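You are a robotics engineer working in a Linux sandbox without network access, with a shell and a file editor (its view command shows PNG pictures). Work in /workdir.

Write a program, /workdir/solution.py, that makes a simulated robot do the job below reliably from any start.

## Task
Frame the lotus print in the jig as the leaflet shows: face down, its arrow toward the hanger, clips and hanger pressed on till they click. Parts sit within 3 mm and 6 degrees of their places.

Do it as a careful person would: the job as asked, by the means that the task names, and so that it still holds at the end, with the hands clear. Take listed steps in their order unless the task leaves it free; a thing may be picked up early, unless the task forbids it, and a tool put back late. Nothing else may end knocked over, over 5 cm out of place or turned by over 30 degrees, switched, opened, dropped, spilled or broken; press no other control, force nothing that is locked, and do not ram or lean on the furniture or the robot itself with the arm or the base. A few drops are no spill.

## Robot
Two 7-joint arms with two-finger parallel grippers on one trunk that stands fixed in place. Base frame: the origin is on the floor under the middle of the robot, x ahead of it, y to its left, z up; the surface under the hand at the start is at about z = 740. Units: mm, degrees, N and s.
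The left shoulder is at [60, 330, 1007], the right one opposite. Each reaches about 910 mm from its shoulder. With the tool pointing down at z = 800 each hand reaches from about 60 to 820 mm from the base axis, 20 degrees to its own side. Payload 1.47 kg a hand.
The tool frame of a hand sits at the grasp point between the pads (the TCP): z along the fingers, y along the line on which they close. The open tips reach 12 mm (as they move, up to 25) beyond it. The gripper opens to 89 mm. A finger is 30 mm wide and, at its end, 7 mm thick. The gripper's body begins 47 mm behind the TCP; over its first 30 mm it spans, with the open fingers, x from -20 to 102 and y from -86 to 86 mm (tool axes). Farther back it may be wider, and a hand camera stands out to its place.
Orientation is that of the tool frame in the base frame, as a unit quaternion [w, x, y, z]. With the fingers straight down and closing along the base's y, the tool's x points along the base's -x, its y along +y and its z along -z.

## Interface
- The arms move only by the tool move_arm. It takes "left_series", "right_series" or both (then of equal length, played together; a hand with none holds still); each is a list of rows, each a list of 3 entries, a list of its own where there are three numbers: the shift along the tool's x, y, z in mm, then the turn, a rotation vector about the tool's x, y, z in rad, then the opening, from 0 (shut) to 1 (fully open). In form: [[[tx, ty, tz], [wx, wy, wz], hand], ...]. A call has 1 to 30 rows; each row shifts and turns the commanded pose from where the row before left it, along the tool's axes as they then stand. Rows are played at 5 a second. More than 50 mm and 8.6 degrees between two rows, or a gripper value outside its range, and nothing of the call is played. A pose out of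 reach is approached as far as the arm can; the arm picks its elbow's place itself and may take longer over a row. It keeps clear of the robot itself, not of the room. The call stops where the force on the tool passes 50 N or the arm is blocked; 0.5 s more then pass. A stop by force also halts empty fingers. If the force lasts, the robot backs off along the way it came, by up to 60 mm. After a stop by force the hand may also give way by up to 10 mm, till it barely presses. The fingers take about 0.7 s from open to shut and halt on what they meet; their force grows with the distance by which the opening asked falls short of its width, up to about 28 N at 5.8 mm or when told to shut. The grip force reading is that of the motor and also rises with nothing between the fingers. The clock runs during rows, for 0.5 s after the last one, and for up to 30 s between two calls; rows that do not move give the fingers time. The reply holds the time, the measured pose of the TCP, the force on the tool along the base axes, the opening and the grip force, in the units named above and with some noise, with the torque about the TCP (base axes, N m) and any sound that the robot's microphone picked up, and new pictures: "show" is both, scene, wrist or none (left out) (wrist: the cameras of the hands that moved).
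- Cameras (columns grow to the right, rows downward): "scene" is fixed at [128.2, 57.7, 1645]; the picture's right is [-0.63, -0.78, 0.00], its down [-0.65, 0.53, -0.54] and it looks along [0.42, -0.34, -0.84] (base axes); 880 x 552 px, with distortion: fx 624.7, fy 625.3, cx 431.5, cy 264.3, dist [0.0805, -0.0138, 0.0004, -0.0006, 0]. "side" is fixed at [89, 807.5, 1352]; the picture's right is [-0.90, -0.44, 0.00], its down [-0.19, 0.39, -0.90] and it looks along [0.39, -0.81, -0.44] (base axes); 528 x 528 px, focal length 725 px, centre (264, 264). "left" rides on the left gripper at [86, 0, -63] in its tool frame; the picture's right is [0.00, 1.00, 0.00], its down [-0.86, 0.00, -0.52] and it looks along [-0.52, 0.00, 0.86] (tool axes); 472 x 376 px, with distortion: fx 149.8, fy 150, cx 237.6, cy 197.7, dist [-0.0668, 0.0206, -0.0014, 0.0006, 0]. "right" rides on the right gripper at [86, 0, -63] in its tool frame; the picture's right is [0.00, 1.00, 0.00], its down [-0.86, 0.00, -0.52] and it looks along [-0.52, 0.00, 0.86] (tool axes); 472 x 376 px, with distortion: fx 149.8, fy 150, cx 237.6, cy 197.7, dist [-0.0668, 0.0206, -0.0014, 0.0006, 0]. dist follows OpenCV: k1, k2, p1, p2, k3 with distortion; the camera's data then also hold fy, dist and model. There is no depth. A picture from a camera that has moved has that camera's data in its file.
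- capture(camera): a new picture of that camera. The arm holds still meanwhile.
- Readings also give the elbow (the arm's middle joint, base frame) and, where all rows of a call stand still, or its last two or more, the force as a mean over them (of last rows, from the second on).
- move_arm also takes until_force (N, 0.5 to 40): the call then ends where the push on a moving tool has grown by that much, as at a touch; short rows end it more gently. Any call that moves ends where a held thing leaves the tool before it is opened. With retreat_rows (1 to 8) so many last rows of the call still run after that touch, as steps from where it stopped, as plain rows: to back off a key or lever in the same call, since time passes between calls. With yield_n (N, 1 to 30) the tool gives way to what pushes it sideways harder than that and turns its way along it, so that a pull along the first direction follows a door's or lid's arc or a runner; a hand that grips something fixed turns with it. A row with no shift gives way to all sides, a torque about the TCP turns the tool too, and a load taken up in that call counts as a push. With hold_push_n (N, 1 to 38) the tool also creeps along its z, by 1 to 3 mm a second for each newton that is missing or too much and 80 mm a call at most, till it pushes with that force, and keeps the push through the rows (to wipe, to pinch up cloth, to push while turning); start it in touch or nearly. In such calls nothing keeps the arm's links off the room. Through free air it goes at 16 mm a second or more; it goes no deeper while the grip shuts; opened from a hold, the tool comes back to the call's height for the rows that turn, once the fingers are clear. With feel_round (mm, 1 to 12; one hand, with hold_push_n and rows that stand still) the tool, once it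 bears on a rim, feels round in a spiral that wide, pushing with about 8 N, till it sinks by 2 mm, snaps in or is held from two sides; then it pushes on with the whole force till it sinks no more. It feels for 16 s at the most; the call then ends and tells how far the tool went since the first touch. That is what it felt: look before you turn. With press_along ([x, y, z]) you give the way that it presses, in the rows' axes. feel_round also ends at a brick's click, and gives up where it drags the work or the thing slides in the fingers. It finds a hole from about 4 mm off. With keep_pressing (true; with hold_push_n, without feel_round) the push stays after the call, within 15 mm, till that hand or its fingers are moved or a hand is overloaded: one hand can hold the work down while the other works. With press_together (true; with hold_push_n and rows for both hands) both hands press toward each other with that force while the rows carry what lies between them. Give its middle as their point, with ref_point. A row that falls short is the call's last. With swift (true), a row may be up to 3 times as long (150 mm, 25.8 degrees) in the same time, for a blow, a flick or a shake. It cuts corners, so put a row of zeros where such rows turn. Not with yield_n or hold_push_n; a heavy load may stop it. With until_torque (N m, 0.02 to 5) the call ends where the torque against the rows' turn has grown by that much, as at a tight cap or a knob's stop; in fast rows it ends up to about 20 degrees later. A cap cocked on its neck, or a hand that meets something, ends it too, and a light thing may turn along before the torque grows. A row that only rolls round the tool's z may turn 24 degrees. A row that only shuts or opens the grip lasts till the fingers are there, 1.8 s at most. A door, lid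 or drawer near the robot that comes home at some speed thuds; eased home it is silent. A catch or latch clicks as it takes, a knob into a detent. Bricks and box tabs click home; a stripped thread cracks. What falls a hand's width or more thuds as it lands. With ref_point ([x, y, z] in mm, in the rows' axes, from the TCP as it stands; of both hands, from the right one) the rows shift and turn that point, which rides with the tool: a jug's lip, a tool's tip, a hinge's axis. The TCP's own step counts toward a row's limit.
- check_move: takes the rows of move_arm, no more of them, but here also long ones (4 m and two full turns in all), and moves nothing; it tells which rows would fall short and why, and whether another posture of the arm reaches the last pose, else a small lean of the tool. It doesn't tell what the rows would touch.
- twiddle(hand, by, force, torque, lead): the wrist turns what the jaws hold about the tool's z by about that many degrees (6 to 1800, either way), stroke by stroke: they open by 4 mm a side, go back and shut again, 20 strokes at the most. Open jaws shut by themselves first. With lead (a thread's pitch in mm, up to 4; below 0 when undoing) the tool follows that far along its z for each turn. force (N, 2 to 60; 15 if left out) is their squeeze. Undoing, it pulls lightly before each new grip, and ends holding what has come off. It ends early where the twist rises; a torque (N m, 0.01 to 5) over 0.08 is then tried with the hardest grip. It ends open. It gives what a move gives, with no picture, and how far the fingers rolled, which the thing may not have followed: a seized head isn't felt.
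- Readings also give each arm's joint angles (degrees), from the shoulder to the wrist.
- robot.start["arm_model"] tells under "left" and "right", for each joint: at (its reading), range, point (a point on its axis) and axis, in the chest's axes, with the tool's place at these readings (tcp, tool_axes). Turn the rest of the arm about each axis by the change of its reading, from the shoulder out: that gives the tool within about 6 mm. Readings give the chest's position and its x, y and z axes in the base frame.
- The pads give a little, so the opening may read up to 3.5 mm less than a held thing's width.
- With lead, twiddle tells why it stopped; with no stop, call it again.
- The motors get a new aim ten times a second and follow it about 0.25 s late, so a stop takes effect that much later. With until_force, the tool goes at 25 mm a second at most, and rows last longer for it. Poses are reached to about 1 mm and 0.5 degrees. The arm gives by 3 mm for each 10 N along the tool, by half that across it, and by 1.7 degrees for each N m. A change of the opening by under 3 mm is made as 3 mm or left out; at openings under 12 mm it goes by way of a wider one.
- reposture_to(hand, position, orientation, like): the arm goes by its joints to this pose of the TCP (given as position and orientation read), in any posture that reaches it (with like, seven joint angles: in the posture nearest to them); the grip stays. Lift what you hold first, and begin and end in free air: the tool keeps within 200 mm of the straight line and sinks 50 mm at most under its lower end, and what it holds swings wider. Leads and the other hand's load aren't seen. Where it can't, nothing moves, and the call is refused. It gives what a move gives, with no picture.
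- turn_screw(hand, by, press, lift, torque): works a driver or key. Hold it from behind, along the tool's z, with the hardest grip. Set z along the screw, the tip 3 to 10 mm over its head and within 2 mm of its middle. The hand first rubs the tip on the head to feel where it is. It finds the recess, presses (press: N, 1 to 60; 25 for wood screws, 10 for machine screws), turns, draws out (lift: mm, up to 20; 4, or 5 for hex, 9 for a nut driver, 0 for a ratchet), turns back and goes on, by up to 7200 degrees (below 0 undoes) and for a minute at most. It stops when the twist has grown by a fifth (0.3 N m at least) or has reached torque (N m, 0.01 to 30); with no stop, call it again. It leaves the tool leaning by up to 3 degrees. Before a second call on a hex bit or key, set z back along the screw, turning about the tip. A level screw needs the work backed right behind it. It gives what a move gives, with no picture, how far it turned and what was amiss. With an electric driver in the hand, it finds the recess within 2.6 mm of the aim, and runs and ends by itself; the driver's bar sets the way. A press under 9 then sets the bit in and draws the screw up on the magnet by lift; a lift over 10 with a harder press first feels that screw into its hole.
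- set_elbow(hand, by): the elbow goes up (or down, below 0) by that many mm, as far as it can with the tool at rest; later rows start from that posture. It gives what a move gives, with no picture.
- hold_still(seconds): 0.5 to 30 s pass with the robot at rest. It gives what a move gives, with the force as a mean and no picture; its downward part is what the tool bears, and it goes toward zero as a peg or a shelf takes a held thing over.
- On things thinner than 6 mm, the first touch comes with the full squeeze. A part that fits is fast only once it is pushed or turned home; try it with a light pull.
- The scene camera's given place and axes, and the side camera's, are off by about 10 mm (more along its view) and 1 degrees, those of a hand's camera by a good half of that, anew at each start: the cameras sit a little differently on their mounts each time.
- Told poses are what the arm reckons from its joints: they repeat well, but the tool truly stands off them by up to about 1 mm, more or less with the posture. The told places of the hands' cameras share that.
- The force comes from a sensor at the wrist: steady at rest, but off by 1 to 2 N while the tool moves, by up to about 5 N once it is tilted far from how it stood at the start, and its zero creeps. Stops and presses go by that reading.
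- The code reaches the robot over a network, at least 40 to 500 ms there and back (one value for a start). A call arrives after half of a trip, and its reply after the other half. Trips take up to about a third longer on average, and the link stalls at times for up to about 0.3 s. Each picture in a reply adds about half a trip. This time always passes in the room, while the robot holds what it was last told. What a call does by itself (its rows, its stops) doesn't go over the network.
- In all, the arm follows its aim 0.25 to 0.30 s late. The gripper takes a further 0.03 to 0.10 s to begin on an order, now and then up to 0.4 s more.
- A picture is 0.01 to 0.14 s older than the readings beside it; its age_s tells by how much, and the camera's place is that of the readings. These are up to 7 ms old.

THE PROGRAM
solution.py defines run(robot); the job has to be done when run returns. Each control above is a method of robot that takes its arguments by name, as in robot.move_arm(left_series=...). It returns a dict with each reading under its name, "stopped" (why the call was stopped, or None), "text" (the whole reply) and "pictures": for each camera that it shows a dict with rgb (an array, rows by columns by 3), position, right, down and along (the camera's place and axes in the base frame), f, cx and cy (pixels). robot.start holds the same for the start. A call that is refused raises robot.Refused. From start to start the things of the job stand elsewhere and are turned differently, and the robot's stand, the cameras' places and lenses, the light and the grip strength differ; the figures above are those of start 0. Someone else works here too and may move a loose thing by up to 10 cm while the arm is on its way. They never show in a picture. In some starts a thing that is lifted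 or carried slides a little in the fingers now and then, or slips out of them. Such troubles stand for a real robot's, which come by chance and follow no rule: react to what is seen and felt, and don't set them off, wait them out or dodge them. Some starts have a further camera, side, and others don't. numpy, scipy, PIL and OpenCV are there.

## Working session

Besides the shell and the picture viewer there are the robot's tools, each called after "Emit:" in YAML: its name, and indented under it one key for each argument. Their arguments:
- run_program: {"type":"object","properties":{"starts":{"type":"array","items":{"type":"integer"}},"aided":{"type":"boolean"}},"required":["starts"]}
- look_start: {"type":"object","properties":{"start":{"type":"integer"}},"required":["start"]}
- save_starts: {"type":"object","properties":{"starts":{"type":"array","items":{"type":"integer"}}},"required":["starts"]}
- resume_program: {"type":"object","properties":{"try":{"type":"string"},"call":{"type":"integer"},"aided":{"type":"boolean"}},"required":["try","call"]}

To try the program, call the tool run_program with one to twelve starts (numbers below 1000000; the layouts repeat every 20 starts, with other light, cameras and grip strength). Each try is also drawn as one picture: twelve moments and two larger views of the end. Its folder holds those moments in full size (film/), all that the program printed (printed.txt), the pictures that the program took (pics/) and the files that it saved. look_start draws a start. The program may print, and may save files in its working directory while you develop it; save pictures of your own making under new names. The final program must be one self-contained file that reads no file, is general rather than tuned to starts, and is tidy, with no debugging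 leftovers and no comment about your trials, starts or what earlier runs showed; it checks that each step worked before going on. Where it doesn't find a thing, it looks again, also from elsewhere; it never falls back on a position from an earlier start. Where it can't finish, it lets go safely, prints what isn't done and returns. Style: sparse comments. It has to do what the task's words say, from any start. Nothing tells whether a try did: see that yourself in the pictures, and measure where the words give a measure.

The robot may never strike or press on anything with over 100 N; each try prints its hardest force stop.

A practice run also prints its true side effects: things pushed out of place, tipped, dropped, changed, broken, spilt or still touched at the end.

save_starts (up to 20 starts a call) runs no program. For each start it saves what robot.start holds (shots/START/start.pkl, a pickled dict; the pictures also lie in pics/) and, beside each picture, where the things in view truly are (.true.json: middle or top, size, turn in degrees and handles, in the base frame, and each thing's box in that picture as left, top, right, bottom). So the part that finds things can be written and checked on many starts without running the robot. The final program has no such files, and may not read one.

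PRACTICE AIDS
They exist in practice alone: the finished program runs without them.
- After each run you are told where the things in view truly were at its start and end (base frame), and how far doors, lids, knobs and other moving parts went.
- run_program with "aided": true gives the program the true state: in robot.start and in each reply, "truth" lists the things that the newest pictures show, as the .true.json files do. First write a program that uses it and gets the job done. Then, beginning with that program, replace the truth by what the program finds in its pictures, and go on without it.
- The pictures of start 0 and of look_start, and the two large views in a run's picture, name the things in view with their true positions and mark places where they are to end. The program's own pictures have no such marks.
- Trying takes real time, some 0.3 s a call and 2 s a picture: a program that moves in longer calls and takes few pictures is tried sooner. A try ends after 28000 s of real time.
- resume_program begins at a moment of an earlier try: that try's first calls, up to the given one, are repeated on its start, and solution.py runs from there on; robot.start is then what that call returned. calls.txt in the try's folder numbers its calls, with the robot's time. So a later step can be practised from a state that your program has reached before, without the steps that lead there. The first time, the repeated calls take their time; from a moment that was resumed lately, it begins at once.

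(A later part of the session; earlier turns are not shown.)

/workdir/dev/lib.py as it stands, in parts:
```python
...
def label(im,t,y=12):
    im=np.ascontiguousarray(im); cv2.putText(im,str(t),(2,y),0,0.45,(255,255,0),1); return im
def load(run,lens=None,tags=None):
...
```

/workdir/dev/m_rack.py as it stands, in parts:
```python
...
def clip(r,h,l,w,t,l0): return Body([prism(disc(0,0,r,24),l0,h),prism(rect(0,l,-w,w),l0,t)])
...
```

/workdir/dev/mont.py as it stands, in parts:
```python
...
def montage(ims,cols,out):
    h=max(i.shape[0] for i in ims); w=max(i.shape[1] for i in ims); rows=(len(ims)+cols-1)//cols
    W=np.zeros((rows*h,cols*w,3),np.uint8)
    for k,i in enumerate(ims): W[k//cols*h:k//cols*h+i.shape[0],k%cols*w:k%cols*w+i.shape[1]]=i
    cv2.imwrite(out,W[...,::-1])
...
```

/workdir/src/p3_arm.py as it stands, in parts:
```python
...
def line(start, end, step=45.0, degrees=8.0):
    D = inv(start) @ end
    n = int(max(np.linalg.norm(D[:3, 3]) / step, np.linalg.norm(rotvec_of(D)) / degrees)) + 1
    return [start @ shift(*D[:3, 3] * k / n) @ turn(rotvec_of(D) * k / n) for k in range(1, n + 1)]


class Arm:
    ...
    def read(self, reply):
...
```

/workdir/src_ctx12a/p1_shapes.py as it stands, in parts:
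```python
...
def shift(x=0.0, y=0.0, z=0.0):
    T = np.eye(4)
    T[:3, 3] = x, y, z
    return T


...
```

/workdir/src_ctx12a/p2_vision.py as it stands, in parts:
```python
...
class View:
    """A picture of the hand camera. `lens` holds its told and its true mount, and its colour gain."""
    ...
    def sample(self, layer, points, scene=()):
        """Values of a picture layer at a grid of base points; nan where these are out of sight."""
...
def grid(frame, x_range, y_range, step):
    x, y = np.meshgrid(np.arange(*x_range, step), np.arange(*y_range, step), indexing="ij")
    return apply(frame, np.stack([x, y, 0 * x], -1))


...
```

View /workdir/runs/026_start98/film.png

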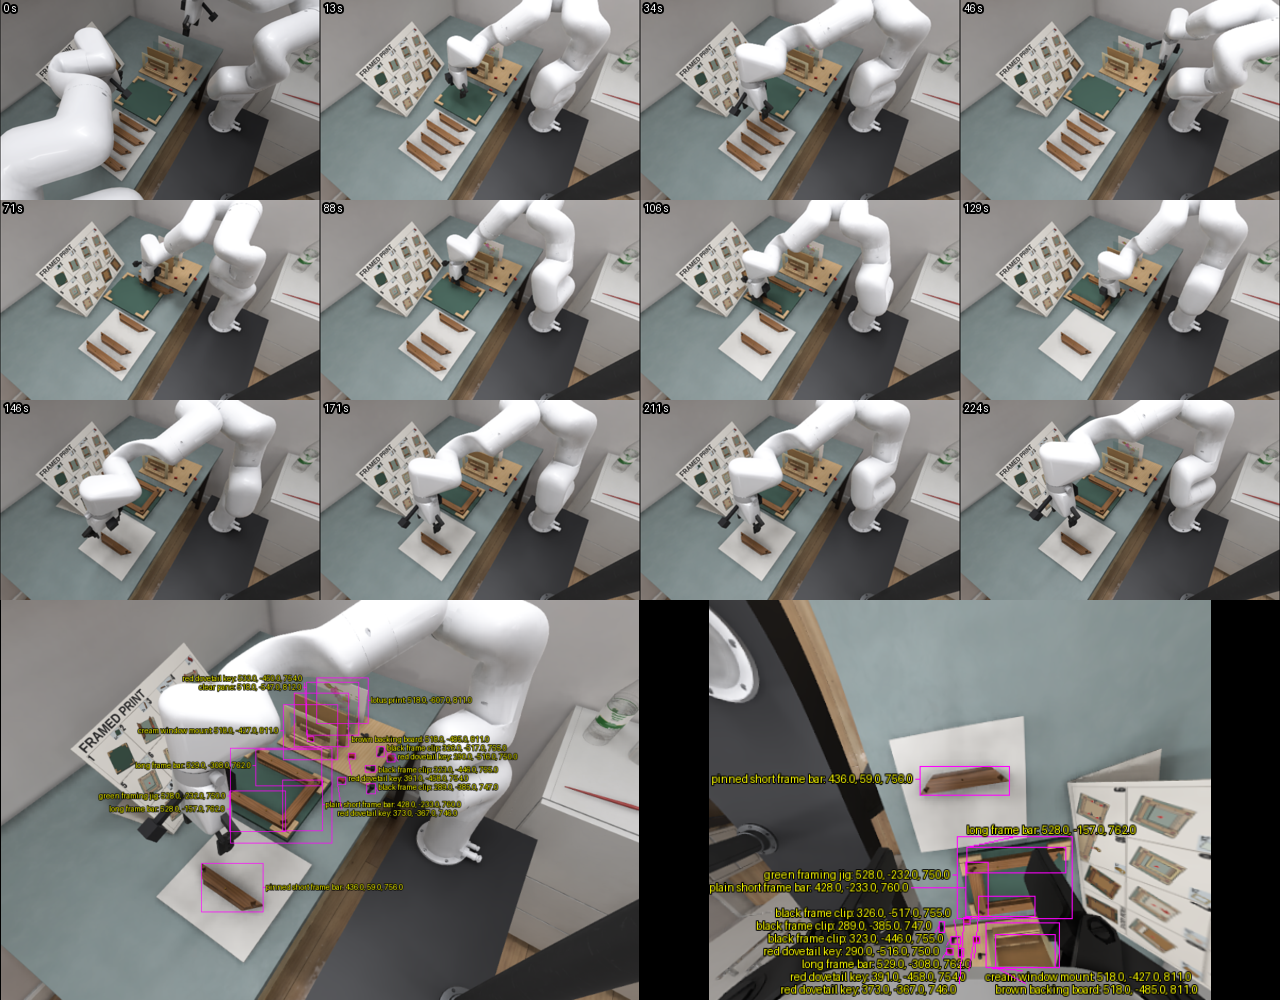

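```bash
cd /workdir && grep -n "class View" -A75 src/p2_vision.py; cat dev/v1.py; ls runs/026_start98/views | wc -l
```

```text
4:class View:
5-    """A picture of the hand camera. `lens` holds its told and its true mount, and its colour gain."""
6-
7-    def __init__(self, picture, reading, width, lens):
8-        self.told = shift(*picture["position"])
9-        u, _, vt = np.linalg.svd(np.array([picture["right"], picture["down"], picture["along"]], float).T)
10-        self.told[:3, :3] = u @ vt
11-        self.reading, self.width, self.lens, self.rgb = reading, width, lens, picture["rgb"]
12-        self.K = np.array([[picture["f"], 0, picture["cx"]], [0, picture.get("fy", picture["f"]), picture["cy"]], [0, 0, 1]])
13-        self.dist = np.array(picture.get("dist", np.zeros(5)), float)
14-        self.pads, self.knuckles = pads(width), knuckles(width)
15-
16-    @property
17-    def tool(self):
18-        return self.told @ inv(self.lens["told"])
19-
20-    @property
21-    def camera(self):
22-        return self.tool @ self.lens["mount"]
23-
24-    @property
25-    def image(self):
26-        return self.rgb.astype(np.float32) * self.lens["gain"]
27-
28-    def seen(self, T):
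29-        return inv(self.camera) @ T
30-
31-    def gripper(self):
32-        T = inv(self.lens["mount"])
33-        return [(self.pads, T), (self.knuckles, T)]
34-
35-    def pixels(self, local):
36-        z = np.maximum(local[..., 2], 1e-3)
37-        x, y = np.clip(local[..., 0] / z, -3, 3), np.clip(local[..., 1] / z, -3, 3)
38-        r2 = x * x + y * y
39-        k1, k2, p1, p2, k3 = self.dist
40-        g = 1 + r2 * (k1 + r2 * (k2 + r2 * k3))
41-        u = x * g + 2 * p1 * x * y + p2 * (r2 + 2 * x * x)
42-        v = y * g + 2 * p2 * x * y + p1 * (r2 + 2 * y * y)
43-        return np.stack([u * self.K[0, 0] + self.K[0, 2], v * self.K[1, 1] + self.K[1, 2]], -1)
44-
45-    def project(self, points):
46-        return self.pixels(apply(inv(self.camera), points))
47-
48-    def rays(self, uv):
49-        ideal = cv2.undistortPointsIter(np.asarray(uv, float).reshape(-1, 1, 2), self.K, self.dist, None, None, (1, 12, 0))
50-        rays = np.c_[ideal[:, 0], np.ones(len(ideal))]
51-        return rays / np.linalg.norm(rays, axis=1, keepdims=True)
52-
53-    def inside(self, uv, margin=4):
54-        h, w = self.rgb.shape[:2]
55-        return (uv[..., 0] > margin) & (uv[..., 0] < w - 1 - margin) & (uv[..., 1] > margin) & (uv[..., 1] < h - 1 - margin)
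56-
57-    def shows(self, point, scene):
58-        local = apply(inv(self.camera), point)
59-        solids = self.gripper() + [(body, self.seen(T)) for body, T in scene]
60-        return local[2] > 10 and self.inside(self.pixels(local), 10) and all(
61-            body.depth(T, unit(local)[None])[0] > np.linalg.norm(local) - 6 for body, T in solids)
62-
63-    def blind(self, margin=4):
64-        """The pixels that the gripper may cover."""
65-        mask = np.zeros(self.rgb.shape[:2], np.uint8)
66-        for body, T in self.gripper():
67-            for V in body.prisms:
68-                cv2.fillConvexPoly(mask, cv2.convexHull(self.pixels(apply(T, V)).round().astype(np.int32)), 1)
69-        return cv2.dilate(mask, np.ones((2 * margin + 1,) * 2)) > 0
70-
71-    def sample(self, layer, points, scene=()):
72-        """Values of a picture layer at a grid of base points; nan where these are out of sight."""
73-        local = apply(inv(self.camera), points)
74-        uv = self.pixels(local).astype(np.float32)
75-        layer = np.where(self.blind().reshape(layer.shape[:2] + (1,) * (layer.ndim - 2)), np.nan, layer)
76-        values = cv2.remap(layer.astype(np.float32), uv[..., 0], uv[..., 1], cv2.INTER_LINEAR)
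77-        shown = self.inside(uv, 1) & (local[..., 2] > 10)
78-        reach = np.linalg.norm(local, axis=-1)
79-        for body, T in scene:
import sys; sys.path.insert(0,'/workdir/dev')
exec(open('/workdir/dev/lib.py').read())
run=sys.argv[1]; ns=[int(a) for a in sys.argv[2].split(',')]; 
V={v.n:v for v in load(run)}
if len(sys.argv)>3:
    p=[float(a) for a in sys.argv[3].split(',')]; r=int(sys.argv[4]) if len(sys.argv)>4 else 60
    ims=[]
    for n in ns:
        v=V[n]; b=around(v,p,r); im=overlay(v,[],b,s=max(1,200//r),gamma=0.8); ims.append(label(cv2.resize(im,(400,400)),n))
else: ims=[up(V[n]) for n in ns]
montage(ims,4 if len(sys.argv)>3 else 3,'/tmp/v.png')
44
```

View /tmp/v.png

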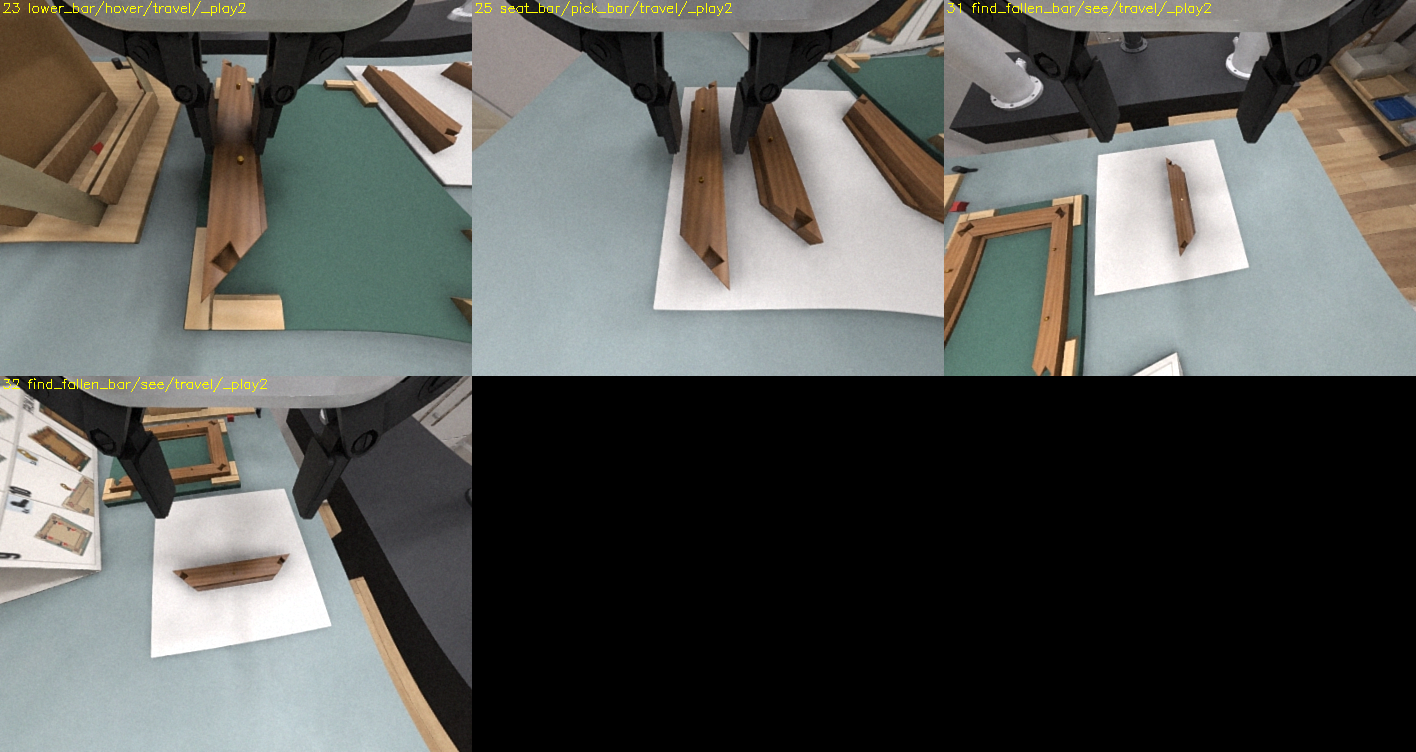

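```bash
cd /workdir && cat > dev/t99.py <<'EOF'
import sys; sys.path.insert(0,'/workdir/dev')
exec(open('/workdir/dev/lib.py').read())
ims=[]
for run in sys.argv[1:]:
    fs=sorted(glob.glob('/workdir/runs/%s/views/*.pkl'%run))
    st=pickle.load(open(fs[18],'rb'))[5]; jig,rack=st['jig'],st['rack']
    for n in (3,9):
        p,w,tag,truth,rd,_=pickle.load(open(fs[n],'rb')); v=View(p,rd,w,st['lens'])
        pts=grid(shift(jig[0,3],jig[1,3],740),(120,360),(-420,320),2)
        im=np.nan_to_num(v.sample(v.image,pts)).clip(0,255).astype(np.uint8)
        im=np.ascontiguousarray(im[::-1,::-1])
        for x in (190,210,230,250): cv2.line(im,(0,(360-x)//2),(12,(360-x)//2),(255,0,0))
        cv2.line(im,(0,(360-210)//2),(370,(360-210)//2),(255,255,0))
        ims.append(label(im,'%s v%d jig %.0f %.0f rack %.0f'%(run,n,jig[0,3],jig[1,3],rack[0,3])))
montage(ims,4,'/tmp/v.png')
EOF
python3 dev/t99.py 026_start98 026_start80 026_start87 026_start92 026_start96 026_start97 026_start99 026_start102 022_start78 022_start84 022_start86 022_start89
```

```text
(no output)
```

View /tmp/v.png

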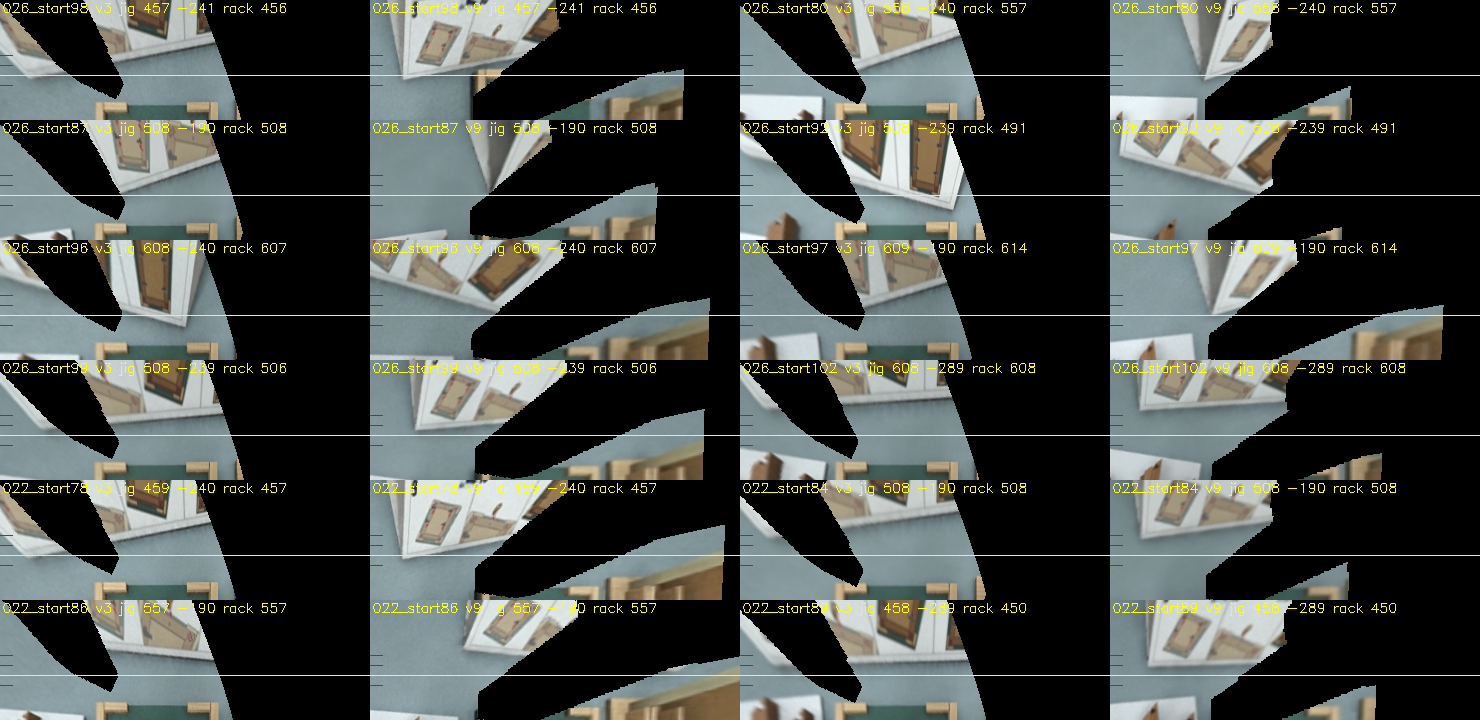

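```bash
cd /workdir && grep -A400 "CKPT far left clip" runs/026_start93/log.txt | grep -vE "^  |^Traceback|^$" | cut -c1-190 | head -40; grep -n "passe\|50 N" runs/026_start93/moves.txt | cut -c1-420 | head
```

```text
[c418 p104] CKPT far left clip 418
[c420 p106] part clip (541.3 -357.7 752.3 y-4.7 t30.3) 0.58 3.85
[c420 p106] part clip (542.0 -357.0 749.7 y-5.1 t132.6) 0.58 -1.07
[c420 p106] part clip (546.3 -357.6 746.9 y-4.8 t89.4) 0.59 4.59
[c420 p106] pinch clip (546.3 -357.6 746.9 y-4.8 t89.4) (np.float64(30.7), np.float64(38.7), False) -95.0 [-15.2  -0.    0. ] [15.   -8.35 23.66]
[c422 p107] last look clip 0.98 291.0
[c424 p107] take clip 30.7 0.0 [-1.21 -2.96  5.82] [-0.8 -0.8  1.9]
[c425 p107] Traceback (most recent call last):
<run_path>.Lost: the clip was missed by the fingers
[c429 p110] part clip (539.8 -357.2 752.5 y-22.8 t33.4) 1.0 3.97
[c431 p112] part clip (539.2 -359.1 746.9 y-25.6 t180.0) 0.77 1.23
[c431 p112] part clip (539.2 -359.1 746.9 y-25.6 t180.0) 0.75 1.22
[c431 p112] part clip (539.2 -359.1 746.9 y-25.3 t180.0) 0.79 1.15
[c433 p114] part clip (539.3 -359.2 746.9 y-25.9 t180.0) 0.79 1.5
[c433 p114] part clip (539.3 -359.2 746.9 y-25.8 t180.0) 0.75 1.53
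[c433 p114] part clip (539.3 -359.2 746.9 y-25.9 t180.0) 0.78 1.42
[c439 p120] rack [1.5  1.   0.01] 0.78 770.0
[c439 p120] part hanger (450.7 -653.8 749.2 y53.2 t25.5) 0.92 -0.52
[c439 p120] part clip (541.5 -362.4 753.3 y-18.0 t88.3) 0.43 -4.63
[c442 p123] part clip (539.7 -359.0 746.9 y-26.6 t180.0) 0.94 -2.94
[c444 p125] part clip (539.0 -358.9 746.9 y-26.3 t180.0) 0.76 1.33
[c444 p125] part clip (539.0 -358.9 746.9 y-26.6 t180.0) 0.75 1.29
[c444 p125] part clip (539.0 -359.0 746.9 y-26.3 t180.0) 0.78 1.06
[c444 p125] Traceback (most recent call last):
<run_path>.Trouble: no clip can be reached
[c447 p127] part clip (539.5 -359.1 746.9 y-26.4 t180.0) 0.68 1.66
[c447 p127] part clip (539.5 -359.1 746.9 y-26.4 t180.0) 0.64 1.62
[c447 p127] part clip (539.6 -359.1 746.9 y-26.3 t180.0) 0.69 0.92
[c453 p133] rack [ 0.04 -0.1   0.01] 0.75 727.0
[c453 p133] part hanger (450.5 -653.7 749.1 y53.2 t24.9) 0.9 -0.53
[c453 p133] part clip (541.7 -362.2 749.2 y-34.2 t154.0) 0.53 -6.73
[c453 p133] part clip (540.0 -365.3 755.7 y-19.6 t22.9) 0.55 -4.34
[c455 p135] part clip (539.5 -356.3 754.9 y-28.9 t180.0) 0.2 9.06
[c455 p135] part clip (542.3 -360.1 749.0 y-18.0 t156.8) 0.29 -9.59
[c455 p135] part clip (539.0 -358.7 746.9 y-26.5 t180.0) 0.19 1.07
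[c455 p135] Traceback (most recent call last):
<run_path>.Lost: the clip is not where it was
[c460 p138] part clip (540.1 -356.3 753.5 y-22.7 t40.7) 0.97 4.75
[c462 p140] part clip (539.3 -359.3 746.9 y-25.7 t180.0) 0.84 1.24
[c465 p142] part clip (539.3 -359.2 746.9 y-25.6 t180.0) 0.81 2.32
725:424 move_arm 2 {} t 997.4 [548.3, -371.6, 778.3] w 0.0 22.1 F [-0.8, -0.8, 1.9] M [0.2, -0.09, 0.04] J [-22  18  15 138 -17  10 -78] E [ 192 -369 1271] STOP stopped in row 2 (right hand): the force on the tool passed its limit at 50 N (the readings are from after the stop); the commanded pose is now the measured one {'stops so far': '1, the hardest at 50 N', 'stopped in row 2 (right hand)': 'the force on the tool
726:425 move_arm 2 {} t 999.0 [548.5, -372.1, 780.0] w 39.6 0.5 F [-1.2, -1.1, 4.4] M [0.19, 0.02, 0.04] J [-22  17  15 138 -17  11 -78] E [ 191 -369 1272]  {'stops so far': '1, the hardest at 50 N'} 2.8s
727:426 move_arm 4 {} t 1000.5 [538.1, -371.1, 811.6] w 38.8 0.1 F [-0.3, -0.7, 0.5] M [0.13, -0.03, 0.01] J [-26  11  20 140 -11  15 -82] E [ 160 -359 1286]  {'stops so far': '1, the hardest at 50 N'} 1.9s
729:427 move_arm 10 {'show': 'wrist', 'swift': True} t 1003.3 [529.0, -335.2, 891.2] w 88.4 0.0 F [0.0, -0.9, 0.5] M [0.16, 0.02, 0.0] J [ -7   3   8 127  -6  46  55] E [ 129 -331 1297]  {'stops so far': '1, the hardest at 50 N'} 4.1s
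731:428 move_arm 8 {'show': 'wrist', 'swift': True} t 1005.8 [529.6, -382.0, 891.1] w 88.4 0.1 F [-0.3, -0.6, 0.6] M [0.11, -0.03, -0.01] J [-14   4   6 126   5  47 -61] E [ 133 -342 1295]  {'stops so far': '1, the hardest at 50 N'} 3.0s
733:429 move_arm 6 {'show': 'wrist', 'swift': True} t 1007.9 [558.6, -387.9, 941.1] w 88.4 0.0 F [-0.7, -0.9, 0.7] M [0.14, -0.1, -0.01] J [ -16    9    8  110    3   64 -120] E [ 157 -351 1288]  {'stops so far': '1, the hardest at 50 N'} 3.2s
735:430 move_arm 4 {'show': 'wrist', 'swift': True} t 1011.3 [563.1, -393.5, 802.8] w 88.4 0.1 F [-0.4, -1.1, 0.6] M [0.19, -0.05, -0.01] J [ -18   21   11  120   -5   40 -123] E [ 208 -367 1262]  {'stops so far': '1, the hardest at 50 N'} 3.7s
737:431 move_arm 7 {'show': 'wrist', 'swift': True} t 1013.5 [509.5, -385.6, 803.2] w 88.4 0.1 F [-0.2, -0.7, 0.8] M [0.14, -0.03, -0.01] J [ -6  12   0 132   0  36 -47] E [ 173 -343 1282]  {'stops so far': '1, the hardest at 50 N'} 3.7s
739:432 move_arm 3 {'show': 'wrist', 'swift': True} t 1020.2 [510.4, -386.4, 799.7] w 88.4 0.0 F [0.1, -0.9, 0.8] M [0.16, 0.02, 0.0] J [ -7  13   0 132   0  35 -47] E [ 175 -344 1281]  {'stops so far': '1, the hardest at 50 N'} 7.7s
741:433 move_arm 7 {'show': 'wrist', 'swift': True} t 1022.6 [561.7, -395.6, 798.9] w 88.4 0.1 F [0.0, -0.8, 0.8] M [0.14, 0.0, -0.01] J [ -18   21   11  120   -6   40 -123] E [ 210 -369 1261]  {'stops so far': '1, the hardest at 50 N'} 4.0s
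```

```bash
cd /workdir && wc -l src/*.py && cat dev/ed.py && cat build.py
```

```text
   227 src/p1_shapes.py
   227 src/p2_vision.py
   288 src/p3_arm.py
   440 src/p4_find.py
   168 src/p5_grasp.py
   311 src/p6_job.py
   723 src/p7_steps.py
  2384 total
def sub(f,a,b,n=1):
    f='/workdir/'+f; s=open(f).read(); assert s.count(a)>=1,(f,a); open(f,'w').write(s.replace(a,b) if n==0 else s.replace(a,b,n))
def cut(f,a,b,new):
    f='/workdir/'+f; s=open(f).read(); i=s.index(a); j=s.index(b,i) if b else len(s); open(f,'w').write(s[:i]+new+s[j:])
P1,P2,P3,P4,P5,P6,P7=['src/p%s.py'%n for n in ('1_shapes','2_vision','3_arm','4_find','5_grasp','6_job','7_steps')]
import sys,glob,re
mode=sys.argv[1] if len(sys.argv)>1 else 'dev'
src=''.join(open(f).read() for f in sorted(glob.glob('/workdir/src/p*.py')))
if mode=='final':
    src=''.join(l for l in src.splitlines(True) if not l.rstrip().endswith('#dbg')).rstrip()+'\n'
else:
    src+='\n'+open('/workdir/dev/dbg.py').read()
    for f in sys.argv[2:]: src+='\n'+open(f).read()
compile(src,'solution.py','exec'); open('/workdir/solution.py','w').write(src); print(mode,len(src.splitlines()),'lines')
```

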